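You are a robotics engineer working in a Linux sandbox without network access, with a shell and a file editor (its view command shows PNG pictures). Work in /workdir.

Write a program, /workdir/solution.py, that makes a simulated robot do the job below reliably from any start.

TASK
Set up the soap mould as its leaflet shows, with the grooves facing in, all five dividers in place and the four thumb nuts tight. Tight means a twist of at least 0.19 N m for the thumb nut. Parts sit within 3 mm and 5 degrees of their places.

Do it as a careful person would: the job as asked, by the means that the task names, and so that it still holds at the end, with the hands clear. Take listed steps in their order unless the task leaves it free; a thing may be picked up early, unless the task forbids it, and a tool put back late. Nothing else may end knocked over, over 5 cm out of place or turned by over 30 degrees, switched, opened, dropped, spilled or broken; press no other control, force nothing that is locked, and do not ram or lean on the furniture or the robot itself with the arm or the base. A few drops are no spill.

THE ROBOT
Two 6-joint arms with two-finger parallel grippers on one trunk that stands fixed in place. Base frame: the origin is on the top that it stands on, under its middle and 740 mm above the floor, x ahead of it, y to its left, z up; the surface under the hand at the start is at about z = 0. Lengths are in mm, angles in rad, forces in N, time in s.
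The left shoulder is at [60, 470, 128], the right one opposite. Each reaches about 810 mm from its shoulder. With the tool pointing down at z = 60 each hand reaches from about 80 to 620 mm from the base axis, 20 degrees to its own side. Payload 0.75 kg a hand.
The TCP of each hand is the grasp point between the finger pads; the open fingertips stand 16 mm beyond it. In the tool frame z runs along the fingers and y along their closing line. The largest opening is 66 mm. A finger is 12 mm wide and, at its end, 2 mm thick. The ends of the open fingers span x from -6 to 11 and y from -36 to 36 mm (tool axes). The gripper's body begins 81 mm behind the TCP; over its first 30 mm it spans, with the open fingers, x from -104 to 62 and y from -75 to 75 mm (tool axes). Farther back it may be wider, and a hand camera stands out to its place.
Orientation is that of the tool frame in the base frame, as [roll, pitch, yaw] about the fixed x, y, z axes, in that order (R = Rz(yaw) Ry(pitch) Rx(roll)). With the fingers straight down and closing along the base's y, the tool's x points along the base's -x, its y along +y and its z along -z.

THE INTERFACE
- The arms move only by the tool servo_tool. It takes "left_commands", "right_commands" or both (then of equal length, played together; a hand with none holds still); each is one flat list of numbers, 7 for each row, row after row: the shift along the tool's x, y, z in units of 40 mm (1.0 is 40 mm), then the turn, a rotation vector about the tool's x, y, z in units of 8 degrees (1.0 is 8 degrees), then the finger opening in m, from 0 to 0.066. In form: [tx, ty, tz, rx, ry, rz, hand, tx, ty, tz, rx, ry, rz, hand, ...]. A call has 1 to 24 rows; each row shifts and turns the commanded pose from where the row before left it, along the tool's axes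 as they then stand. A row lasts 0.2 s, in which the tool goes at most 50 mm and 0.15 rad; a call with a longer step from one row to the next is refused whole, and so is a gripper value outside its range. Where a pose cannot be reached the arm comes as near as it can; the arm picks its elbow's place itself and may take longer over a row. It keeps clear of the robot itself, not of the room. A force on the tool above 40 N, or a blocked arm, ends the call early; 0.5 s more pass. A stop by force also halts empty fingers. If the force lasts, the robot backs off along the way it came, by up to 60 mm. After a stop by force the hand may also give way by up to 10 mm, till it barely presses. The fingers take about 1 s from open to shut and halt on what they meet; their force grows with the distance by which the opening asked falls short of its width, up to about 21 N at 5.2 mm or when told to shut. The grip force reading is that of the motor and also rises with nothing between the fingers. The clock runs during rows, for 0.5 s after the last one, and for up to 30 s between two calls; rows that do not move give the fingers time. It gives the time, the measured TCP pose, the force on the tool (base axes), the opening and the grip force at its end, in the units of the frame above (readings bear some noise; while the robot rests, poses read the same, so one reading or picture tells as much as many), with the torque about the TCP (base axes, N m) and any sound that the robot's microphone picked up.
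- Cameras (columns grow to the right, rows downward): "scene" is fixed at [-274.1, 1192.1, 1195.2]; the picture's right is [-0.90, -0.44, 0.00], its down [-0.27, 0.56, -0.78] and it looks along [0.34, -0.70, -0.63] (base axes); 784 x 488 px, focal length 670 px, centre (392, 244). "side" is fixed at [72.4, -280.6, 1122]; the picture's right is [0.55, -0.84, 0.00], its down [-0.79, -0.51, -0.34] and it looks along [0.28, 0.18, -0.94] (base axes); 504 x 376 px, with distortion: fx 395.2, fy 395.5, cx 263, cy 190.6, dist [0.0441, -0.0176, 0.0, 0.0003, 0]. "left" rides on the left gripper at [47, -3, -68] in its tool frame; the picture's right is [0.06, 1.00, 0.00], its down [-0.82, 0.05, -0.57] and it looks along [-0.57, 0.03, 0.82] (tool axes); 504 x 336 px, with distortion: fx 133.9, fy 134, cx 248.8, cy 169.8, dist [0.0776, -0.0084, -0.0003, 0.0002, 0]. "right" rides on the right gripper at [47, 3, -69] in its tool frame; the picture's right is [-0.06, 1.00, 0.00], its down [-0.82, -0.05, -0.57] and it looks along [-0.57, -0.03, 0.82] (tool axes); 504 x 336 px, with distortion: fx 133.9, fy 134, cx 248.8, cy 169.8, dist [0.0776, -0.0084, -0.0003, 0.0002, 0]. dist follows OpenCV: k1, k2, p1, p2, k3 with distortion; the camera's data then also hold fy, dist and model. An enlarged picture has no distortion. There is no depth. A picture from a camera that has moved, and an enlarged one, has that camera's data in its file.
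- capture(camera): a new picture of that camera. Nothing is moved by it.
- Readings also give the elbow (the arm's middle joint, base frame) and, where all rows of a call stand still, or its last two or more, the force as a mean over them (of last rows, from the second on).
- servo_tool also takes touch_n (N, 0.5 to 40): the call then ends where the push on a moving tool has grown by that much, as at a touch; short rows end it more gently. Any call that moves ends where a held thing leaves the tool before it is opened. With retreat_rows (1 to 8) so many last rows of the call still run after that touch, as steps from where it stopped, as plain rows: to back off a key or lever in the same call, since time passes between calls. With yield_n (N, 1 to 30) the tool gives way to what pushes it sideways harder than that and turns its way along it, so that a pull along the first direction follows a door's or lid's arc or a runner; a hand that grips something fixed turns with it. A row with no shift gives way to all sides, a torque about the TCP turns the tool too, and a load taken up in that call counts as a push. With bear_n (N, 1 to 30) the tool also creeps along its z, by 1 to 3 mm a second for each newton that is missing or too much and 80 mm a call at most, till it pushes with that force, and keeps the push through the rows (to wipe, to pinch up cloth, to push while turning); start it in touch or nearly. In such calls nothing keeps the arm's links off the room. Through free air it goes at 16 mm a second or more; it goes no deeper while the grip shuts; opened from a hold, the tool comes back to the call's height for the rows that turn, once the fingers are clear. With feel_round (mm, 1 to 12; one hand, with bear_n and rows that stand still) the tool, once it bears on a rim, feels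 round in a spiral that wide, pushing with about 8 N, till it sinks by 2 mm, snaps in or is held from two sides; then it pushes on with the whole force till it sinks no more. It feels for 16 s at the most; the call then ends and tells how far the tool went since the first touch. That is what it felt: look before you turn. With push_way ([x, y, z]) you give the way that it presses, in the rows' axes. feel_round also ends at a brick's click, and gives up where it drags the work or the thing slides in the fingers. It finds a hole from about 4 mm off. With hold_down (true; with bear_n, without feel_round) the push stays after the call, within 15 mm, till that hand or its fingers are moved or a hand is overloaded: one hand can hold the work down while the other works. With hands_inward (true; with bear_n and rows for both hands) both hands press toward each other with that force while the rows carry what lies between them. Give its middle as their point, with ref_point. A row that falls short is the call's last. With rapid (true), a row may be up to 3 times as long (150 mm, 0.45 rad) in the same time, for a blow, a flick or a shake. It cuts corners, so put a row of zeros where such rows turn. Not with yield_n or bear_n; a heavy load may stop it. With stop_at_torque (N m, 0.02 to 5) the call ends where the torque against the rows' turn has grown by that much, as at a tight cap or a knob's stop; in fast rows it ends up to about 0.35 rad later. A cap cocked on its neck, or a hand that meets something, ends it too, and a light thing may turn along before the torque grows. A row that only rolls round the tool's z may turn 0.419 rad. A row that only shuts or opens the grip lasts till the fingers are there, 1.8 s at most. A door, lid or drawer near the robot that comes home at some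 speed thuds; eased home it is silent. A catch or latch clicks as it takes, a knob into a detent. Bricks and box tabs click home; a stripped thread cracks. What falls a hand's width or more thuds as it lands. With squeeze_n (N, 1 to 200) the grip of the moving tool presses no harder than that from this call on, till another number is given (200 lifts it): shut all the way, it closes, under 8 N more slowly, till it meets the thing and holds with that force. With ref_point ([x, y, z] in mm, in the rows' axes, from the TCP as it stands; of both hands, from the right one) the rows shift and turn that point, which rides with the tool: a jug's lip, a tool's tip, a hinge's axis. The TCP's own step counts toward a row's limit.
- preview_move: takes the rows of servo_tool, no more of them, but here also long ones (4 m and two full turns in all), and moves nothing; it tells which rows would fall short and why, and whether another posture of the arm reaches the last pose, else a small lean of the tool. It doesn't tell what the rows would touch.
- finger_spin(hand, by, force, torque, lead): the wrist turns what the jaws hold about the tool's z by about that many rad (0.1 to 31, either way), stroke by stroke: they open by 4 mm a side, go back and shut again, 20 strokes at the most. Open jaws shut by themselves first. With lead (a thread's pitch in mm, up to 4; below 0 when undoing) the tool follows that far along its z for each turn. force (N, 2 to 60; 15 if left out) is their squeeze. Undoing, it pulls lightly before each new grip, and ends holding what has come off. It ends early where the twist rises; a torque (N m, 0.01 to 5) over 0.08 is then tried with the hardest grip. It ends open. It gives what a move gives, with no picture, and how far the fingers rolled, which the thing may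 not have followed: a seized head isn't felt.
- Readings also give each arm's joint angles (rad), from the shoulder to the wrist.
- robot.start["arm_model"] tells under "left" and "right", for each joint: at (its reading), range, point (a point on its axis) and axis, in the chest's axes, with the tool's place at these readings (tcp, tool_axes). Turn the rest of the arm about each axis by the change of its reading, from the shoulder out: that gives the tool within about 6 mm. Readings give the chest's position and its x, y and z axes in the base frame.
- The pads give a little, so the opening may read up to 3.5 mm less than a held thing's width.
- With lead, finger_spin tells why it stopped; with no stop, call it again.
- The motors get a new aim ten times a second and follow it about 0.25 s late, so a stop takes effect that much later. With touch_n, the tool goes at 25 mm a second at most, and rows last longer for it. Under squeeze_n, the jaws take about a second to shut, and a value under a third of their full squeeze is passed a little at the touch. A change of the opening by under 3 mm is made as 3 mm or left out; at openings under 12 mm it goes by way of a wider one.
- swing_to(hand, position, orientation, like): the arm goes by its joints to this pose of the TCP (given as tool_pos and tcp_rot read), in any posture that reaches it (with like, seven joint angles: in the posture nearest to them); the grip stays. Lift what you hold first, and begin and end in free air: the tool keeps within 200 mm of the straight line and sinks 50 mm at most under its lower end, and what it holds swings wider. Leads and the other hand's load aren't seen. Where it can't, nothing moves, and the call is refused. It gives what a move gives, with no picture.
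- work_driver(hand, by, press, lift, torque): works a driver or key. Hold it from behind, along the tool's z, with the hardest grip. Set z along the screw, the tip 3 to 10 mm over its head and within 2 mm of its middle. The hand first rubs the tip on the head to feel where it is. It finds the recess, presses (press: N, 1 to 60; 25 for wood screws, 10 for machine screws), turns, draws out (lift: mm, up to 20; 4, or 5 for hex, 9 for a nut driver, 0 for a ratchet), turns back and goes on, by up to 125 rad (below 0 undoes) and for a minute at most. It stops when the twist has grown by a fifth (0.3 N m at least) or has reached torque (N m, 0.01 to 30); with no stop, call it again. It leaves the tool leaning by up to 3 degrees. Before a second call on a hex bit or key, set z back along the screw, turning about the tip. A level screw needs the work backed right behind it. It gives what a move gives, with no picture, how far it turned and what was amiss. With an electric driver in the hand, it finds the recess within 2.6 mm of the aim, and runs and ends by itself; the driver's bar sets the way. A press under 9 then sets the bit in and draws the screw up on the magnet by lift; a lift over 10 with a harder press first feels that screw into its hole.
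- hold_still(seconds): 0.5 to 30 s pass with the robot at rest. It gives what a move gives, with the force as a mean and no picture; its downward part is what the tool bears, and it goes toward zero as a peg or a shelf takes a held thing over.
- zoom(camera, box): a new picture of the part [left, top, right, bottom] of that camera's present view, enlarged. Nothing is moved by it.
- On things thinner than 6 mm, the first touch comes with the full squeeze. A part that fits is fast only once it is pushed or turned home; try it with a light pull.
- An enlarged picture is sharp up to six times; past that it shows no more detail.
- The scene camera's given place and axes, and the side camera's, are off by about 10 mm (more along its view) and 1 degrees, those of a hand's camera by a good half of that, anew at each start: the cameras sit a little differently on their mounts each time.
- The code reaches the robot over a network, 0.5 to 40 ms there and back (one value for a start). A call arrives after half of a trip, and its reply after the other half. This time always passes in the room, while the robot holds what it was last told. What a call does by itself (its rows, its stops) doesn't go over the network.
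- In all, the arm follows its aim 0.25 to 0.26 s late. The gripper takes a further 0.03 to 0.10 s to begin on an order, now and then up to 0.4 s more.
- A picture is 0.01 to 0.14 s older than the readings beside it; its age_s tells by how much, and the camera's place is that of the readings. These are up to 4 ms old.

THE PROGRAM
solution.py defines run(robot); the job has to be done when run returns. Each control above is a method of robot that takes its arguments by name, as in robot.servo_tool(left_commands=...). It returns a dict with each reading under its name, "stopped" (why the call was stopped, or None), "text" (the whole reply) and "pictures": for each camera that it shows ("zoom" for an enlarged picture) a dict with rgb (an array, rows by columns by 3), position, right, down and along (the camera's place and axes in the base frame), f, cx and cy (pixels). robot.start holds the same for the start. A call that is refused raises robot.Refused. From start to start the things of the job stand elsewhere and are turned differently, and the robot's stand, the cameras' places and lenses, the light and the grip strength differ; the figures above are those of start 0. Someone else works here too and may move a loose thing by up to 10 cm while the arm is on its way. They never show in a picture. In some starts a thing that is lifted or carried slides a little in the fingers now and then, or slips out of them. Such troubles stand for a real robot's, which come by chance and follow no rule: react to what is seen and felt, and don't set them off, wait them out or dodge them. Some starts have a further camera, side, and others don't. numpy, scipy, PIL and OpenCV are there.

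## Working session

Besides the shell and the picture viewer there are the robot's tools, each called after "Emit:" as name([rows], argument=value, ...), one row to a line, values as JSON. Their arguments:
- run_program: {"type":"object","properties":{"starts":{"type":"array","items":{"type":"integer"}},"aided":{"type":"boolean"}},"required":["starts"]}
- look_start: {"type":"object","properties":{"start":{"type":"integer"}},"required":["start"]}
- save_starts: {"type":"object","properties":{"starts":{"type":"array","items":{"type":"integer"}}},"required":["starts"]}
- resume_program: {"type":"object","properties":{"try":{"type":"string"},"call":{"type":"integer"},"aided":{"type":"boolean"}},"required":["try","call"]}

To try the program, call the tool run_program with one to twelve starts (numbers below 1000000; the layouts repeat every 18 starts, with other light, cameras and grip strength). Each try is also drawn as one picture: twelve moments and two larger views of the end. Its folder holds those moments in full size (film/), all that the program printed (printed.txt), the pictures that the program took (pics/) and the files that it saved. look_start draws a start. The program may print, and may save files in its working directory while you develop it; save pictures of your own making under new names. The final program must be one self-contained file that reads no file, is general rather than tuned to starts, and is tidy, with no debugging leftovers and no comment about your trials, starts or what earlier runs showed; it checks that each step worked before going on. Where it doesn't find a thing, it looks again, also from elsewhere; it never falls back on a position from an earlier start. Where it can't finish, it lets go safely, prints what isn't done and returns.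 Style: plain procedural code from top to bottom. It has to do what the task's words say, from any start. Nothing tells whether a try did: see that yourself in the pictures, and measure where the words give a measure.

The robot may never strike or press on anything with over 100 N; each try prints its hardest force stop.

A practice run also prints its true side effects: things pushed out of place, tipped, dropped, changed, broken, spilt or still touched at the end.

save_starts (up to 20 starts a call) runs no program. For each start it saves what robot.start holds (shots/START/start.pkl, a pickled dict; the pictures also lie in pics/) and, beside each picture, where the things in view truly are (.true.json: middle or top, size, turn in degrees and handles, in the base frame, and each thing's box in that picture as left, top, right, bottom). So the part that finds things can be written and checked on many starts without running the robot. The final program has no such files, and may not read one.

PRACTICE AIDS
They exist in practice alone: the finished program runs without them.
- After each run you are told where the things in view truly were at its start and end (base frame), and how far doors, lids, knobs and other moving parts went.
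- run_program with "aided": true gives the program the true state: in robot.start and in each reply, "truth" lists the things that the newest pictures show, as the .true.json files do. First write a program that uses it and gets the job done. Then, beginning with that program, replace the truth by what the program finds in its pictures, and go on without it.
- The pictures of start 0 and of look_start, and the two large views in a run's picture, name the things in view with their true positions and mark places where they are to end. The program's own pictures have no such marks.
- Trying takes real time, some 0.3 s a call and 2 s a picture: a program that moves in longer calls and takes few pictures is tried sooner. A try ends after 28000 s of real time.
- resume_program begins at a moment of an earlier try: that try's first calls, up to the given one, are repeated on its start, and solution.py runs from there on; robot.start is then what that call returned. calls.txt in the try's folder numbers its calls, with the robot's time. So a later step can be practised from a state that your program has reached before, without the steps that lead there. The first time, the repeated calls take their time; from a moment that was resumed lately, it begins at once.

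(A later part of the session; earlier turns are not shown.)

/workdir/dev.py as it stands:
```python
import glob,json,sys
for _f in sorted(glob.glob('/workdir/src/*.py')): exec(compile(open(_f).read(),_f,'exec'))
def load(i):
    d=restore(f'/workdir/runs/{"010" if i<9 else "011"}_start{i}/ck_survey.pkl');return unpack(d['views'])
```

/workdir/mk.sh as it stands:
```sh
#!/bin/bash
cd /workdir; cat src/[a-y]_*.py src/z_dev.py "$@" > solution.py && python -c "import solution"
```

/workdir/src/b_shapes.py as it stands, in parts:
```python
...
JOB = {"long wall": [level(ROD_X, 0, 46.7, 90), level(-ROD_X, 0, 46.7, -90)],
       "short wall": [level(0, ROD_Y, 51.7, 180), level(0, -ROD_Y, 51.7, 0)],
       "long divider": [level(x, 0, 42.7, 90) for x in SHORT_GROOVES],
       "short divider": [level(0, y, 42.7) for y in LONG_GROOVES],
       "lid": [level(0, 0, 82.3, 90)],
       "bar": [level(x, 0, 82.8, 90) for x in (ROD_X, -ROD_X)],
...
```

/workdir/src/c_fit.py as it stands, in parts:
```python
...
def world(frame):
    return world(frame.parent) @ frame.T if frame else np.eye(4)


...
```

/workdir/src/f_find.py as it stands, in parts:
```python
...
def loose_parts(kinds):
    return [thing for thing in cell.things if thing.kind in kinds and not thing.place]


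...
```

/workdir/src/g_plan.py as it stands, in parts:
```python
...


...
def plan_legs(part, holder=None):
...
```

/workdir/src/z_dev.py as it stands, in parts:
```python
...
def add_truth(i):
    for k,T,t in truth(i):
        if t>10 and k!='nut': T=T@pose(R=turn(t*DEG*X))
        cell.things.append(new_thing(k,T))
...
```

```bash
sub(f,"({p.T[0,3]:.0f},{p.T[1,3]:.0f},{p.T[2,3]:.0f} y{np.degrees(np.arctan2(p.T[1,0],p.T[0,0])):.0f} t{tilt(p.T)/DEG:.0f})","({T[0,3]:.0f},{T[1,3]:.0f},{T[2,3]:.0f} y{np.degrees(np.arctan2(T[1,0],T[0,0])):.0f} t{tilt(T)/DEG:.0f})")
sub(f,"arm,g,p=leg;","arm,g,p=leg;T=world(p.frame);")
sub(f,"    for t in cell.things:t.shapes=SHAPES[t.kind]\n","""    for t in cell.things:
        t.shapes=SHAPES[t.kind]
        if hasattr(t,'goal'):
            t.place=None
            if t.goal is not None: t.place=new_place(JOB[t.kind][t.goal],'goal',0,t.goal);t.frame.parent=cell.things[0].frame
            del t.goal
    cell.base,cell.mat=cell.things[:2]
""")
open(f,'a').write('''def true_things():
    y0=[0,0,0,0,-100,-100,0,-50,0,-100,0,50,0,0,0,0,-100,-100][start_no()%18]-5-100*(start_no()%18==0)
    return [(NAME.get(t['name'],t['name']),np.array(t['centre'])-(313,y0,0),t['yaw'],t['tilt']) for t in DEV.truth or []]
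def true_of(part):
    c=[e for e in true_things() if e[0]==part.kind]
    if not c: return 'no truth'
    F=world(part.frame);k,p,y,t=min(c,key=lambda e:norm(e[1]-F[:3,3]))
    return f"truth {p} y{y:.0f} t{t} est-truth {(F[:3,3]-p).round(1)} y{np.degrees(np.arctan2(F[1,0],F[0,0])):.1f} t{tilt(F)/DEG:.1f}"
def compare():
    for p in loose_parts(JOB):
        s=true_of(p)
        if s!='no truth' and min(norm(e[1]-world(p.frame)[:3,3]) for e in true_things() if e[0]==p.kind)>4: print('  COMPARE',p.kind,round(p.match,2),s)
    print('  missing',[k for k in JOB if missing(k)])
''')
E
cat > src/g_plan.py <<'E'


# ---------------------------------------------------------------- planning
# A part gets to its goal in legs. Each leg is one arm with one grip, and ends at the goal,
# on a free spot where the part can stand, or in the air where the other hand takes it.

HOVER = 45


def new_grip(T, width, cost, final):
    return Record(T=T @ pose(-PAD), width=width, cost=cost, final=final)


def slab_grips(kind, offsets, depth):
    grips = []
    for side_up, x, facing, lean in product((0, 90, 180, 270), offsets, (0, 180), range(-48, 49, 8)):
        wide, deep = HALF[kind][1:] if side_up % 180 == 0 else HALF[kind][:0:-1]
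        z = max(deep - depth, 4 - deep + 5 * abs(np.sin(lean * DEG)))
        T = pose(R=turn(side_up * DEG * X)) @ hand_pose(x, 0, z, facing, lean)
        grips.append(new_grip(T, 2 * wide, (lean / 50) ** 2 + (x / 40) ** 2, side_up == 0))
    return grips


GRIPS = {"long wall": slab_grips("long wall", (-27, -14, 14, 27), 12),
         "short wall": slab_grips("short wall", (-38, -9, 0, 9, 38), 12),
         "long divider": slab_grips("long divider", (-30, -14, 14, 30), 8),
         "short divider": slab_grips("short divider", (-40, -8, 0, 8, 40), 7),
         "bar": slab_grips("bar", (-25, 0, 25), 7),
         "lid": [new_grip(hand_pose(0, 0, 15, facing, lean), 28.6, (lean / 25) ** 2, True)
                 for facing, lean in product(range(0, 360, 15), range(-32, 33, 8))],
         "nut": [new_grip(hand_pose(0, 0, 1.5 - 2 * (lean == 0), facing, lean) @ pose((lean == 0) * X), 25.2,
                          abs(lean) / 150, lean == 0) for facing, lean in product(range(0, 360, 15), range(-180, 180, 12))]}


def new_place(T, use, cost, number=None):
    return Record(frame=new_frame(T, cell.base.frame if use == "goal" else None), use=use, cost=cost, number=number)


def free_spots(part):
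    """Places where the part could stand clear of everything else."""
    heights, margin = height_map(others(part), TABLE), np.ones((13, 13), np.uint8)
    firm = height_map([thing for thing in others(part) if thing.kind in ("mat", "base", "lid")], TABLE)
    free = (cv2.dilate(heights, margin) - cv2.erode(firm, margin) < 0.5) & (heights < LID_TOP + 4)
    rests = [(np.eye(4), 3)] + [(pose(R=turn(90 * DEG * Y)), 5)] * (part.kind == "nut")
    spots = []
    for (rest, cost), x, y, yaw in product(rests, range(-140, 200, 35), range(-175, 246, 35), range(0, 360, 45)):
        points = apply(level(x, y, 0, yaw) @ rest, BULK[part.kind][:, :3])
        column, row = ((points[:, :2] - TABLE[::2]) / CELL).astype(int).T
        if (points[:, :2] > (-165, -195)).all() and free[row, column].all() and np.ptp(heights[row, column]) < 0.5:
            T = level(x, y, heights[row[0], column[0]] - points[:, 2].min(), yaw) @ rest
            spots.append(new_place(T, "rest", cost + np.hypot(x, y) / 400))
    return sorted(spots, key=lambda spot: norm(spot.frame.T[:2, 3]))[:240]


def meeting_points():
    middle = sum(shoulder_of(arm) for arm in cell.arms) / 2
    return [new_place(level(-40, middle[1], 150, yaw) @ pose(R=turn(side_up * DEG * X)), "air", 7)
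            for yaw, side_up in product(range(0, 360, 45), range(0, 360, 45))]


def open_numbers(kind):
    return set(range(len(JOB[kind]))) - {thing.place.number for thing in cell.things if thing.kind == kind and thing.place}


def open_goals(kind):
    """The places that are still empty. Where a rod is at the end of the reach, its nut goes on leaning a little."""
    goals = []
    for number in open_numbers(kind):
        T = JOB[kind][number]
        if kind == "nut":
            wrist = T[:3, 3] + (HAND + 35) * Z
            home = min((apply(inv(cell.base.frame.T), shoulder_of(arm)) - wrist for arm in cell.arms), key=norm)
            T = turned(T, np.clip((norm(home) - 595) / HAND, 0, 0.08) * unit(np.cross(Z, home)), T[:3, 3])
        spins = {"nut": range(0, 360, 30), "long wall": [0], "short wall": [0]}.get(kind, (0, 180))
        goals += [new_place(T @ level(0, 0, 0, spin), "goal", 0, number) for spin in spins]
    return goals


def strain(arm, tools):
    """How awkward each of these tool poses is for the arm; infinite where it is out of reach."""
    span = norm(wrist_of(tools) - shoulder_of(arm))
    cost, near = np.full(span.shape, np.inf), (span < 602) & (span > 220) & (tools[..., 2, 2] < -0.55)
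    if near.any():
        q = joints_for(arm, tools[near])
        slack = np.minimum(q - JOINT_LOW, JOINT_HIGH - q).min(-1)
        cost[near] = np.where(slack < 0, np.inf, ramp(slack, 0.25, 0) ** 2 + 3 * ramp(span[near], 560, 602) ** 3)
    return cost + (1 + tools[..., 2, 2])


def leg_costs(part, grips, place):
    """For each arm and grip, the cost of having the part at this place; poses that failed before cost more."""
    tools = world(place.frame) @ np.array([grip.T for grip in grips])
    raised = tools.copy()
    raised[:, 2, 3] += {"goal": LEDGES[part.kind][0] + 8, "air": 0}.get(place.use, HOVER)
    cost = np.array([grip.cost / 4 if place.use != "goal" else grip.cost if grip.final else np.inf for grip in grips])
    for T in cell.failed:
        cost += 1.2 * ((norm(tools[:, :3, 3] - T[:3, 3]) < 12) & (tools[:, :3, 0] @ T[:3, 0] > 0.95))
    return [cost + strain(arm, np.array([tools, raised])).max(0) for arm in cell.arms]


def approach_opening(grip):
    return min(grip.width + 14, 66)


def crowding(arm, part, grip, place):
    """The cost of how near the hand comes to other things when it has the part at this place."""
    T = world(place.frame) @ grip.T
    balls = np.vstack([moved_balls(T, hand_balls(approach_opening(grip))), link_balls(arm, T)[:6]])
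    if clearance(balls + (0, 0, 1, 0), others(part)) < 0:
        return np.inf
    return 2 * ramp(clearance(balls + (0, 0, 6, 0), others(part)), 6, 0) ** 2


def hands_apart(giver, taker):
    return ball_gap(*(moved_balls(grip.T, hand_balls(approach_opening(grip))) for grip in (giver, taker))) > 14


def plan_legs(part, holder=None):
    """The cost of bringing the part to an open goal, and the cheapest legs (arm, grip, place).

    A part that an arm holds already begins with that arm and the grip that it has.
    """
    grips = ([holder.grip] if holder else []) + GRIPS[part.kind]
    places = [new_place(world(part.frame), "start", np.inf)] + open_goals(part.kind)
    if "divider" not in part.kind:
        places += free_spots(part)
    if part.kind not in ("lid", "nut"):
        places += meeting_points()
    use, toll = np.array([place.use for place in places]), np.array([place.cost for place in places])
    cost, checked = np.stack([leg_costs(part, grips, place) for place in places], -1), set()
    if holder:
        first = int(holder is cell.arms[1])
        cost[:, :, 0], cost[first, 0, 0], checked = np.inf, 0, {(first, 0, 0)}
    for _ in range(1500):
        ahead = np.where(use == "goal", 0, np.inf) * np.ones((2, 1))
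        for _ in range(4):
            leaving = cost + (ahead + toll)[:, None]
            taking = cost + leaving.min(2, keepdims=True)
            best = taking.min(1)
            ahead = np.where(use == "goal", 0, np.where(use == "air", best[::-1], best.min(0)))
        if not np.isfinite(ahead[0, 0]):
            break
        legs, steps, at, sound = [], [], 0, True
        while use[at] != "goal" and sound:
            a = 1 - a if use[at] == "air" else best[:, at].argmin()
            g = taking[a, :, at].argmin()
            if use[at] == "air" and not hands_apart(legs[-1][1], grips[g]):
                cost[a, g, at], sound = np.inf, False
            steps += [(a, g, at), (a, g, leaving[a, g].argmin())]
            at = steps[-1][2]
            legs.append((cell.arms[a], grips[g], places[at]))
        fresh = set(steps) - checked
        for a, g, p in fresh:
            cost[a, g, p] += crowding(cell.arms[a], part, grips[g], places[p])
        checked |= fresh
        if sound and not fresh:
            return ahead[0, 0], legs
    return np.inf, []
E
cat > src/h_hand.py <<'E'


# ---------------------------------------------------------------- taking

def close_views(arm, part, all_round=True):
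    T, reach = world(part.frame), HALF[part.kind][0]
    views = [snap(arm.camera), snap(arm.camera, T[:3, 3], 2.5)]
    if all_round and reach > 20:
        ends = apply(T, [(-reach, 0, 0), (reach, 0, 0)])
        views.append(snap(arm.camera, ends[np.argmin(ends @ arm.frame.T[:3, 0])], 3))
    return views + [snap_across(camera, T[:3, 3], 2 * reach + 70) for camera in cell.cameras if all_round]


def inspect(arm, part, views, mm, degrees):
    """Fit a part, the base and the hand to these views, widely if need be; tells whether the part was there."""
    marks, slopes, trials = [thing for thing in landmarks() if thing is not part], expect_tool(arm), []
    free = [arm.frame, part.frame, cell.base.frame] + [believe(camera.frame, camera.frame.mean, 1, 0.07) for camera in cell.cameras]
    for wide in (1, 4):
        expect_part(part, wide * np.array(mm), wide * np.array(degrees))
        expect_base(0.7 * wide)
        fit(views, [part, cell.mat] + marks, free, cell.things, 16 * wide)
        show("inspect" + "!" * (wide > 1), arm, views, [part, cell.mat] + marks, part)  #D
        match, sure = borne_out([part]), borne_out(marks) > 0.25 or sum(mark.shown for mark in marks) < 200
        trials.append((match + borne_out(marks) - 0.01 * wide, match, [(frame.T, frame.spread) for frame in free]))
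        for frame in free:
            frame.T = frame.mean
        if match > 0.27 and sure:
            break
    _, match, found = max(trials, key=lambda trial: trial[0])
    if match < FOUND[part.kind] - 0.03:
        return False
    for frame, (frame.T, frame.spread) in zip(free, found):
        pass
    learn(arm, slopes)
    return True


def hang(part, frame):
    """Let the part ride on another frame, or on none."""
    part.frame.T, part.frame.parent = inv(world(frame)) @ world(part.frame), frame


def forget(part):
    print("   LOST", part.kind)  #D
    cell.things = others(part)
    for arm in cell.arms:
        if arm.load is part:
            arm.load = None
    return False


def gripping(arm, width):
    return max(width - 4.5, 0.8) < arm.width < width + 2.5


def close_on(arm, part, grip):
    """Shut the fingers; tells whether they hold something of the right width."""
    set_opening(arm, 0)
    print("   closed", arm.width, cell.reading[arm.name + "_finger_force"])  #D
    if not gripping(arm, grip.width):
        set_opening(arm, approach_opening(grip))
        return False
    hang(part, arm.frame)
    held = part.frame.T
    if part.kind not in ("nut", "lid"):
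        held = turned(held, swing(held[:3, :3] @ grip.T[:3, 1], Y), PAD)
    part.frame.T = shifted(held, -apply(held, apply(grip.T, PAD))[1] * Y)
    arm.load, arm.grip = part, Record(**vars(grip))
    return True


def check_load(arm):
    """Look at how the part sits in the fingers; tells whether it was seen there."""
    part = arm.load
    if arm.width < 0.8:
        return forget(part)
    seen = inspect(arm, part, close_views(arm, part), (2.5, 0.6, 2.5), (1.5, 3, 1.2))
    arm.grip.T = inv(part.frame.T)
    return seen


def close_in(arm, part, grip, way):
    """Come to the grip from this side, with a last look on the way; tells whether the part is still there."""
    arm.opening = approach_opening(grip)
    before = world(part.frame)
    move(arm, shifted(before @ grip.T, 26 * way), 5)
    if not inspect(arm, part, close_views(arm, part, False), 1, 0.5) or gap(before, world(part.frame))[0] > 3.5:
        return False
    target = world(part.frame) @ grip.T
    arrived = all(move(arm, shifted(target, back * way), 5) for back in (14, 0))
    print("   at grip", (to_vec(inv(target) @ arm.frame.T) / U).round(1), true_of(part))  #D
    return arrived


def take(arm, part, grip):
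    """Pick the part up from where it rests, unless it turns out to lie otherwise than planned for."""
    before = world(part.frame)
    park(other_arm(arm))
    set_opening(arm, 66)
    travel(arm, shifted(before @ grip.T, HOVER * Z))
    views = close_views(arm, part)
    if not inspect(arm, part, views, 2.5, 4 if part.kind == "nut" else 1.5):
        return forget(part)
    checked = best_turn(views, part)
    if gap(checked.frame.T, part.frame.T)[1] > 0.15:
        part.frame.T = checked.frame.T
    distance, angle = gap(before, part.frame.T)
    if distance > 8 or angle > 0.3:
        print("   CHANGED", distance, angle, true_of(part))  #D
        return False
    held = close_in(arm, part, grip, Z) and close_on(arm, part, grip)
    rise(arm, HOVER)
    if not held:
        cell.failed.append(before @ grip.T)
        return forget(part)
    return True


def hand_over(giver, place, grip):
    """Hold the part out at this place, and take it there with the other hand."""
    part, taker = giver.load, other_arm(giver)
    travel(giver, tool_for(giver, place, 0))
    if not check_load(giver):
        return False
    set_opening(taker, 66)
    travel(taker, world(part.frame) @ grip.T @ pose(-60 * Z))
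    way = -taker.frame.T[:3, 2]
    taken = (inspect(taker, part, close_views(taker, part), 2, 1) and close_in(taker, part, grip, way)
             and close_on(taker, part, grip))
    if taken:
        giver.load = None
        set_opening(giver, approach_opening(giver.grip))
    else:
        cell.failed.append(world(place.frame) @ grip.T)
    free = giver if taken else taker
    move(free, free.frame.T @ pose(-70 * Z), 6)
    park(free)
    return taken


# ---------------------------------------------------------------- placing

def misfit(part, place, height=0):
    """How far the part's ends are from where they would be so high above the place: sideways and upward."""
    ends = np.array([(0, 0, -8), (0, 0, 0)] if part.kind == "nut" else [(-1, 0, 0), (1, 0, 0)] * HALF[part.kind])
    if part.kind == "lid":
        ends = ends / 2
    off = apply(world(part.frame), ends) - apply(world(place.frame), ends)
    return norm(off[:, :2]).max(), off[:, 2].max() - height


def height_over(part, place):
    return world(part.frame)[2, 3] - world(place.frame)[2, 3]


def tool_for(arm, place, height):
    """The tool's pose that puts the held part so high above the place."""
    return shifted(world(place.frame), height * Z) @ inv(arm.load.frame.T)


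def line_up(arm, place, height, within):
    """Bring the held part down to this height above the place, by looking and correcting."""
    travel(arm, tool_for(arm, place, height + 14))
    for _ in range(4):
        grip = arm.grip.T
        if not check_load(arm) or gap(grip, arm.grip.T)[1] > 0.15:
            return False
        if height_over(arm.load, place) < height + 6:
            sideways, upward = misfit(arm.load, place, height)
            print("   line up", round(sideways, 2), round(upward, 2), true_of(arm.load))  #D
            if sideways < within:
                break
            move(arm, tool_for(arm, place, height + 12), 5)
        for above in (6, 0):
            move(arm, tool_for(arm, place, height + above), 3)
    return True


def lower(arm, place, height, step, circling=0):
    """Take the held part straight to this height above the place, circling by the wrist so that it slips past edges."""
    start, path = height_over(arm.load, place), []
    for k, z in enumerate(np.linspace(start, height, int(abs(start - height) / step) + 2)[1:]):
        P = tool_for(arm, place, z)
        sway = P[:3, :2] @ (np.cos(1.25 * k), np.sin(1.25 * k)) / HAND + P[:3, 2] * np.sin(0.77 * k) / 250
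        path.append(turned(P, circling * sway, wrist_of(P)))
    drive(arm, path + [tool_for(arm, place, height)])
    print("      lower", round(height, 1), (world(arm.load.frame)[:3, 3] - world(place.frame)[:3, 3] - height * Z).round(1), cell.reading[arm.name + "_wrist_force"])  #D


def pass_ledge(arm, place, ledge):
    """Work the held part down past a ledge; tells whether both its ends went by."""
    for circling in (1.2, 2, 2.8, 2):
        if abs(height_over(arm.load, place) - ledge - 3) > 3:
            lower(arm, place, ledge + 3, 2.5, 0.5)
        lower(arm, place, ledge - 6, 0.3, circling)
        if not check_load(arm):
            return False
        print("   ledge", ledge, circling, np.round(misfit(arm.load, place, ledge), 1))  #D
        if misfit(arm.load, place, ledge)[1] < -2.5:
            return True
    return False


def let_go(arm):
    part, arm.load = arm.load, None
    hang(part, None)
    set_opening(arm, approach_opening(arm.grip))


def seat(arm, place):
    """Set the held part home; the lid, which nothing guides, is then slid to the middle."""
    lower(arm, place, THREAD * (arm.load.kind == "nut") - 2, 1.5, 0.8)
    for _ in range(4 * (arm.load.kind == "lid")):
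        if not check_load(arm) or misfit(arm.load, place)[0] < 1:
            break
        nudge(arm, tool_for(arm, place, 0))


def in_place(arm, part, place):
    """Look from up to two heights whether a part that was let go sits where it should."""
    for height in (HOVER, 30):
        rise(arm, height)
        if not inspect(arm, part, close_views(arm, part), 1.5, 1):
            continue
        sideways, upward = misfit(part, place)
        print("   left", round(sideways, 1), round(upward, 1), true_of(part))  #D
        if sideways < 2.3 and upward < 2.5:
            return True
    return False


def insert(arm, place):
    """Put the held part into its place in the mould."""
    part, ledges = arm.load, LEDGES[arm.load.kind]
    park(other_arm(arm))
    if not (line_up(arm, place, ledges[0] + 4, 1.3) and all(pass_ledge(arm, place, ledge) for ledge in ledges)):
        if arm.load and height_over(part, place) < ledges[0] + 10:
            cell.failed.append(tool_for(arm, place, 0))
            lower(arm, place, ledges[0] + 14, 2, 1)
        return False
    seat(arm, place)
    if not arm.load:
        return False
    let_go(arm)
    if part.kind != "nut" and not in_place(arm, part, place):
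        return forget(part)
    hang(part, cell.base.frame)
    part.place, part.arm, part.twist = place, arm, 0
    return part.kind != "nut" or screw_down(part)


def set_down(arm, place):
    """Stand the held part on a free spot, to take it anew."""
    part = arm.load
    park(other_arm(arm))
    if not line_up(arm, place, 8, 4):
        return False
    lower(arm, place, -1.5, 2)
    let_go(arm)
    rise(arm, HOVER)
    return inspect(arm, part, close_views(arm, part), 2, 1.5) or forget(part)


def put_aside(arm):
    """Lower what the hand holds, as it hangs, onto the mat where there is most room, and let go."""
    part, T = arm.load, arm.frame.T
    lowest = apply(world(part.frame), BULK[part.kind][:, :3])[:, 2].min()
    spots = [pose((x, y, T[2, 3] - lowest + MAT_TOP), T[:3, :3]) for x in range(-60, 200, 40) for y in range(-380, 381, 40)]
    spots = [P for P in spots if np.isfinite(strain(arm, P[None])[0])] or [T]
    spot = max(spots, key=lambda P: min(room_at(arm, shifted(P, 20 * Z)), 19) - gap(P, T)[0] / 200)
    travel(arm, shifted(spot, 25 * Z))
    move(arm, spot, 3)
    let_go(arm)
    rise(arm, HOVER)
    forget(part)


# ---------------------------------------------------------------- the nuts

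TIGHT = 0.21    # N m; the 0.19 that is asked for, and a margin for the reading's noise
STROKE = 2.7    # how far the wrist turns to either side


def twist(arm):
    """The torque with which the wrist turns the hand clockwise, its own friction included."""
    return -np.dot(cell.reading[arm.name + "_moment"], read_pose(cell.reading, arm.name)[:3, 2])


def nut_grip(nut, offset):
    """The tool's pose along a nut's rod, turned as it is now, with the nut so far along the pads."""
    tool = nut.arm.frame.T
    R = turn(swing(tool[:3, 2], -world(nut.place.frame)[:3, 2])) @ tool[:3, :3]
    return pose(world(nut.frame)[:3, 3], R) @ pose((-offset, 0, -15))


def face_nut(nut, offset):
    """Set the open fingers evenly round a nut on its rod; tells whether the nut is there."""
    arm = nut.arm
    nut.frame.T = level(*nut.place.frame.T[:2, 3], nut.frame.T[2, 3])
    if not inspect(arm, nut, close_views(arm, nut, False), (0.3, 0.3, 1.5), 0.5):
        return False
    T = nut_grip(nut, offset)
    off = apply(inv(T), arm.frame.T[:3, 3])
    if abs(off[2]) > 2.5 or norm(off[:2]) > 4:
        move(arm, T, 3)
    for _ in range(3):
        if norm(apply(inv(T), arm.frame.T[:3, 3])[:2]) > 0.7:
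            nudge(arm, T)
    print("   nut", round(height_over(nut, nut.place), 1), "in hand", apply(inv(arm.frame.T), world(nut.frame)[:3, 3]).round(1), true_of(nut))  #D
    return True


def tighten(nut):
    """Turn a nut on in small steps till the fingers slip on it, and note the twist that it took."""
    arm, idle, twists = nut.arm, [], []
    for _ in range(4):
        roll(arm, 0.03, 0.4)
        idle.append(twist(arm))
    set_opening(arm, 0)
    while len(twists) < 14 and sum(value > 0.15 for value in twists) < 4 and gripping(arm, 25.2):
        roll(arm, 0.035, 0.4)
        twists.append(twist(arm) - np.mean(idle))
    set_opening(arm, 39)
    nut.twist = np.mean(sorted(twists + [0] * 3)[-3:])
    print("   TWIST", round(nut.twist, 3), np.round(idle, 2), np.round(twists, 2), arm.frame.T[:3, 3])  #D


def screw_down(nut):
    """Run a nut down its rod in long strokes, the last ones slow, and tighten it; the fingers start round it."""
    arm, seated, there = nut.arm, nut.twist > 0.12, True
    for _ in range(14):
        if not seated or arm.q[5] > STROKE - 0.7:
            roll(arm, -STROKE - arm.q[5], 0.4)
        there = face_nut(nut, 3 if seated else 0.5)
        if not there:
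            break
        if seated:
            tighten(nut)
            seated = nut.twist > 0.12
            if nut.twist > TIGHT:
                break
        else:
            set_opening(arm, 0)
            near = height_over(nut, nut.place) < 2.2
            seated = not roll(arm, 2 * STROKE, 0.12 if near else 0.3, stop_at_torque=0.15 if near else 0.25)
            set_opening(arm, 39)
    rise(arm, HOVER)
    if not inspect(arm, nut, close_views(arm, nut), (0.3, 0.3, 1.5), 0.5):
        return forget(nut)
    if height_over(nut, nut.place) > 2.5:
        nut.twist = 0
    return nut.twist > TIGHT


def go_over(nut):
    """Come back to a nut that is on its rod, and tighten it."""
    arm, at = nut.arm, world(nut.frame)[:3, 3]
    park(other_arm(arm))
    set_opening(arm, 39)
    tools = np.array([world(nut.place.frame) @ hand_pose(0, 0, 15, facing) for facing in range(0, 360, 20)])
    T = shifted(tools[np.argmin(abs(joints_for(arm, tools)[:, 5]))], height_over(nut, nut.place) * Z)
    travel(arm, shifted(T, 24 * Z))
    if inspect(arm, nut, close_views(arm, nut), (0.3, 0.3, 1.5), 0.5):
        for height in (12, 0):
            move(arm, shifted(nut_grip(nut, 3), height * Z), 4)
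        return screw_down(nut)
    return forget(nut)
E
cat > src/i_main.py <<'E'


# ---------------------------------------------------------------- the job

def get_ready(robot):
    """Find the mould, calibrate both arms against it and find the parts; tells whether the mould was found."""
    start = robot.start
    cell.robot = robot
    cell.arms = [new_arm(start, name) for name in ("left", "right")]
    cell.cameras = [new_camera(name, picture, new_frame(camera_pose(picture)))
                    for name, picture in start["pictures"].items() if name in ("scene", "side")]
    note_reading(start)
    for higher in (0, 70, 140):
        for arm in cell.arms:
            park(arm, higher)
        if find_mould():
            for arm in cell.arms:
                calibrate(arm)
                park(arm)
            look_around()
            return True
    return False


def carry_on(arm):
    """Take the part that this arm holds to the end of its leg."""
    part = arm.load
    if not check_load(arm) and arm.load:
        rise(arm, 40)
        if not check_load(arm) and arm.load:
            put_aside(arm)
    if not arm.load:
        return
    cost, legs = plan_legs(part, arm)
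    print("CARRY", part.kind, round(cost, 1), *map(desc, legs))  #D
    if not legs:
        put_aside(arm)
    elif legs[0][2].use == "air":
        hand_over(arm, legs[0][2], legs[1][1])
    elif legs[0][2].use == "rest":
        set_down(arm, legs[0][2])
    else:
        insert(arm, legs[0][2])


def fetch(kind):
    """Pick up the loose part of this kind that is easiest to place; without one, look again."""
    plans = [(*plan_legs(part), part) for part in loose_parts([kind])]
    cost, legs, part = min(plans, key=lambda plan: plan[0], default=(np.inf, [], None))
    if legs:
        print("PLAN", kind, part.frame.T[:3, 3], round(cost, 1), *map(desc, legs))  #D
        take(legs[0][0], part, legs[0][1])
    else:
        look_around()


def do_step(kind):
    """Place all parts of one kind, looking around again whenever one is lost; tells whether they are in place."""
    surveys = cell.surveys
    for _ in range(10 + 8 * len(JOB[kind])):
        if not open_numbers(kind) or cell.surveys > surveys + 8:
            break
        known, holders = len(cell.things), [arm for arm in cell.arms if arm.load]
        if holders:
            carry_on(holders[0])
        else:
            fetch(kind)
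        if len(cell.things) < known:
            look_around()
        checkpoint(kind)  #D
    return not open_numbers(kind)


def placed_nuts():
    return [thing for thing in cell.things if thing.kind == "nut" and thing.place]


def set_up_mould():
    for kind in JOB:
        if not do_step(kind):
            return
    for round_number in range(3):
        for nut in placed_nuts():
            if round_number == 0 or nut.twist <= TIGHT:
                go_over(nut)
        if missing("nut"):
            look_around()
            do_step("nut")


def finish():
    """Let go of what is still held, take the hands clear and tell what isn't done."""
    for arm in cell.arms:
        if arm.load:
            put_aside(arm)
        park(arm)
    undone = [f"{len(open_numbers(kind))} x {kind} not in place" for kind in JOB if open_numbers(kind)]
    undone += [f"a nut took only {nut.twist:.2f} N m" for nut in placed_nuts() if nut.twist < 0.19]
    print("Not done: " + "; ".join(undone) if undone else "The mould is set up.")
    print("Twists of the nuts, N m:", *(f"{nut.twist:.2f}" for nut in placed_nuts()))


def run(robot):
    try:
        if get_ready(robot):
            set_up_mould()
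        else:
            print("The mould's base was not found.")
    except robot.Refused as refusal:
        print("A move was refused:", refusal)
    finish()
E
cat > main.py <<'E'
_run=run
def run(robot):
    robot=Counted(robot)
    try:
        if robot.start['clock']>1:
            restore(find_ck(robot.start),robot);set_up_mould();finish()
        else: _run(robot)
    finally:
        print('END call',DEV.calls,'t',cell.reading['clock'],'real',round(time.time()-DEV.t0),'cpu',round(time.process_time()))
E
python - <<'E'
f='/workdir/src/h_hand.py';s=open(f).read()
s=s.replace('''    for frame, (frame.T, frame.spread) in zip(free, found):
        pass
''','''    for frame, (T, spread) in zip(free, found):
        frame.T, frame.spread = T, spread
''').replace('''    arm, at = nut.arm, world(nut.frame)[:3, 3]
''','''    arm = nut.arm
''').replace('''    arm, seated, there = nut.arm, nut.twist > 0.12, True
''','''    arm, seated = nut.arm, nut.twist > 0.12
''').replace('''        there = face_nut(nut, 3 if seated else 0.5)
        if not there:
''','''        if not face_nut(nut, 3 if seated else 0.5):
''')
open(f,'w').write(s)
E
./mk.sh main.py && python -m pyflakes solution.py 2>&1 | head; (python v/f1.py v 0 12 > /tmp/a.txt 2>&1 &) ; python v/f1.py v n 17 3 > /tmp/b.txt 2>&1; sleep 10; grep -E "groov|wall|==" /tmp/a.txt /tmp/b.txt
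```

```text
python3.13: No module named pyflakes
/tmp/a.txt:      grooves 27.06
/tmp/a.txt:      grooves -27.06
/tmp/a.txt:  find long wall 0 0 [206.  -1.  30.] 0.47 0.47 1196
/tmp/a.txt:      grooves -19.11
/tmp/a.txt:      grooves 19.11
/tmp/a.txt:  find long wall 0 0 [147.  -0.  30.] 0.33 0.42 1039
/tmp/a.txt:      grooves -10.65
/tmp/a.txt:      grooves 10.65
/tmp/a.txt:  find short wall 0 0 [ -87. -170.   34.] 0.32 0.39 790
/tmp/a.txt:      grooves -6.84
/tmp/a.txt:      grooves 6.84
/tmp/a.txt:  find short wall 1 0 [ -78. -473.    8.] 0.17 0.25 685
/tmp/a.txt:== 0 40s lw:0.42 sw:0.25 ld:0.37 sd:0.44 ll:0.39 bb:0.45 nn:0.39
/tmp/a.txt:      grooves -18.34
/tmp/a.txt:      grooves 18.34
/tmp/a.txt:  find long wall 0 0 [147.  -0.  30.] 0.36 0.47 1004
/tmp/a.txt:      grooves -14.26
/tmp/a.txt:      grooves 14.26
/tmp/a.txt:  find long wall 0 0 [209.  23.  30.] 0.36 0.46 824
/tmp/a.txt:      grooves 17.97
/tmp/a.txt:      grooves -17.97
/tmp/a.txt:  find short wall 0 0 [ -38. -179.   35.] 0.44 0.44 1023
/tmp/a.txt:      grooves 12.68
/tmp/a.txt:      grooves -12.68
/tmp/a.txt:  find short wall 0 0 [ -10. -228.   34.] 0.44 0.5 782
/tmp/a.txt:== 12 36s lw:0.46 sw:0.44 ld:0.38 sd:0.46 ll:0.43 bb:0.50 nn:0.30
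/tmp/b.txt:      grooves 16.98
/tmp/b.txt:      grooves -16.98
/tmp/b.txt:  find long wall 0 0 [206.  -0.  30.] 0.51 0.51 1034
/tmp/b.txt:      grooves -13.27
/tmp/b.txt:      grooves 13.27
/tmp/b.txt:  find long wall 0 0 [147.  -0.  30.] 0.37 0.47 888
/tmp/b.txt:      grooves -15.57
/tmp/b.txt:      grooves 15.57
/tmp/b.txt:  find short wall 0 0 [ -10. -179.   35.] 0.47 0.54 900
/tmp/b.txt:      grooves 14.67
/tmp/b.txt:      grooves -14.67
/tmp/b.txt:  find short wall 1 0 [ 100. -477.    8.] 0.36 0.36 729
/tmp/b.txt:== 17 35s lw:0.47 sw:0.36 ld:0.35 sd:0.49 ll:0.49 bb:0.53 nn:0.35
/tmp/b.txt:      grooves 25.31
/tmp/b.txt:      grooves -25.31
/tmp/b.txt:  find long wall 0 0 [206.  -0.  30.] 0.51 0.5 1123
/tmp/b.txt:      grooves -17.13
/tmp/b.txt:      grooves 17.13
/tmp/b.txt:  find long wall 0 0 [147.  -0.  30.] 0.38 0.49 1179
/tmp/b.txt:      grooves 16.48
/tmp/b.txt:      grooves -16.48
/tmp/b.txt:  find short wall 0 0 [   6. -179.   35.] 0.6 0.6 773
/tmp/b.txt:      grooves 16.0
/tmp/b.txt:      grooves -16.0
/tmp/b.txt:  find short wall 1 0 [  32. -475.   12.] 0.32 0.39 812
/tmp/b.txt:== 3 36s lw:0.49 sw:0.39 ld:0.34 sd:0.52 ll:0.36 bb:0.50 nn:0.37
```

```bash
cd /workdir && df -h . | tail -1; du -sh runs runs/014_start4 runs/014_start4/pics runs/014_start4/o; ls -la runs/014_start4/ck_757.pkl; free -m; cat > v/p1.py <<'E'
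exec(open('/workdir/dev.py').read())
import resource
for i in map(int,sys.argv[1:]):
    load(i);add_truth(i);print('==',i)
    for kind in JOB:
        while open_numbers(kind):
            t0=time.process_time()
            cost,legs,part=min([(*plan_legs(p),p) for p in loose_parts([kind])],key=lambda e:e[0])
            print(' ',kind,part.frame.T[:3,3],round(cost,1),*map(desc,legs),f'{time.process_time()-t0:.1f}s')
            if not legs: break
            part.place=legs[-1][2];part.frame.T=world(part.place.frame)
print(resource.getrusage(resource.RUSAGE_SELF).ru_maxrss/1e3,'MB')
E
python v/p1.py 0 5
```

```text
/dev/vda        252G  3.8G   78G   5% /
2.3G	runs
-rw-r--r-- 1 agent agent 6258365 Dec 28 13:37 runs/014_start4/ck_757.pkl
               total        used        free      shared  buff/cache   available
Mem:            3984         330        3420          13         459        3654
Swap:              0           0           0
== 0
  long wall [147.   0.  30.] 0.2 r[x14 l0]>goal(75,0,47 y90 t0) 0.2s
  long wall [205.   0.  30.] 0.4 r[x-14 l16]>goal(-75,0,47 y-90 t0) 0.1s
  short wall [ -87. -169.   35.] 0.0 r[x0 l0]>goal(0,-114,52 y0 t0) 0.9s
  short wall [ -77. -471.    8.] 10.3 r[x38 l90]>air(-40,104,150 y180 t45) l[x-38 l8]>goal(0,114,52 y180 t0) 0.7s
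  long divider [ 147. -300.   26.] 0.2 r[x-14 l0]>goal(-23,0,43 y90 t0) 0.1s
  long divider [ 205. -300.   26.] 0.2 r[x-14 l0]>goal(23,0,43 y90 t0) 0.1s
  short divider [  -3. -394.   26.] 0.0 r[x0 l0]>goal(0,-54,43 y0 t0) 0.2s
  short divider [  -3. -342.   26.] 0.0 r[x0 l0]>goal(0,0,43 y0 t0) 0.1s
  short divider [  -3. -290.   26.] 0.0 r[x0 l0]>goal(0,54,43 y0 t0) 0.1s
  lid [-53. 330.  32.] 1.5 l[x0 l24]>goal(0,0,82 y90 t0) 0.0s
  bar [128. 261.  16.] 0.5 l[x0 l24]>goal(-75,0,83 y-90 t0) 0.2s
  bar [ 66. 412.  16.] 1.3 l[x0 l40]>goal(75,0,83 y90 t0) 0.1s
  nut [-80. 183.  18.] 0.0 l[x-1 l0]>goal(-75,114,97 y0 t0) 1.5s
  nut [ -5. 176.  18.] 1.5 l[x-1 l0]>goal(75,114,97 y60 t2) 1.0s
  nut [206. 400.  18.] 3.3 l[x0 l12]>rest(0,70,85 y90 t0) r[x-1 l0]>goal(75,-114,97 y0 t0) 0.7s
  nut [205. 159.  18.] 3.4 l[x0 l24]>rest(-35,35,85 y45 t0) r[x-1 l0]>goal(-75,-114,97 y0 t0) 0.3s
== 5
  long wall [147.   0.  30.] 0.2 r[x14 l0]>goal(75,0,47 y90 t0) 0.2s
  long wall [205.   0.  30.] 0.4 r[x-14 l16]>goal(-75,0,47 y-90 t0) 0.1s
  short wall [ -10. -228.   35.] 0.0 r[x0 l0]>goal(0,-114,52 y0 t0) 0.3s
  short wall [ -10. -178.   35.] 0.1 r[x0 l8]>goal(0,114,52 y180 t0) 0.1s
  long divider [ 147. -300.   26.] 0.2 r[x-14 l0]>goal(-23,0,43 y90 t0) 0.1s
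  long divider [ 205. -300.   26.] 0.2 r[x-14 l0]>goal(23,0,43 y90 t0) 0.1s
  short divider [  -3. -394.   26.] 0.0 r[x0 l0]>goal(0,-54,43 y0 t0) 0.2s
  short divider [  -3. -342.   26.] 0.0 r[x0 l0]>goal(0,0,43 y0 t0) 0.1s
  short divider [  -3. -290.   26.] 0.0 r[x0 l0]>goal(0,54,43 y0 t0) 0.1s
  lid [-60. 379.  32.] 1.4 l[x0 l24]>goal(0,0,82 y90 t0) 0.0s
  bar [112. 295.  16.] 0.5 l[x0 l24]>goal(-75,0,83 y-90 t0) 0.2s
  bar [162. 295.  16.] 1.3 l[x0 l40]>goal(75,0,83 y-90 t0) 0.1s
  nut [ 67. 198.  18.] 0.0 l[x-1 l0]>goal(-75,114,97 y0 t0) 1.6s
  nut [242. 348.  18.] 1.5 l[x1 l0]>goal(75,114,97 y-60 t1) 1.2s
  nut [264. 401.  11.] 3.3 l[x0 l12]>rest(0,70,85 y45 t0) r[x-1 l0]>goal(75,-114,97 y0 t0) 0.7s
  nut [229. 168.  18.] 3.4 l[x0 l24]>rest(-35,35,85 y90 t0) r[x-1 l0]>goal(-75,-114,97 y0 t0) 0.3s
198.212 MB
```

```bash
cd /workdir
rm -rf runs/00[1-9]_*/pics runs/01[0-7]_*/pics
```

```text
(no output)
```

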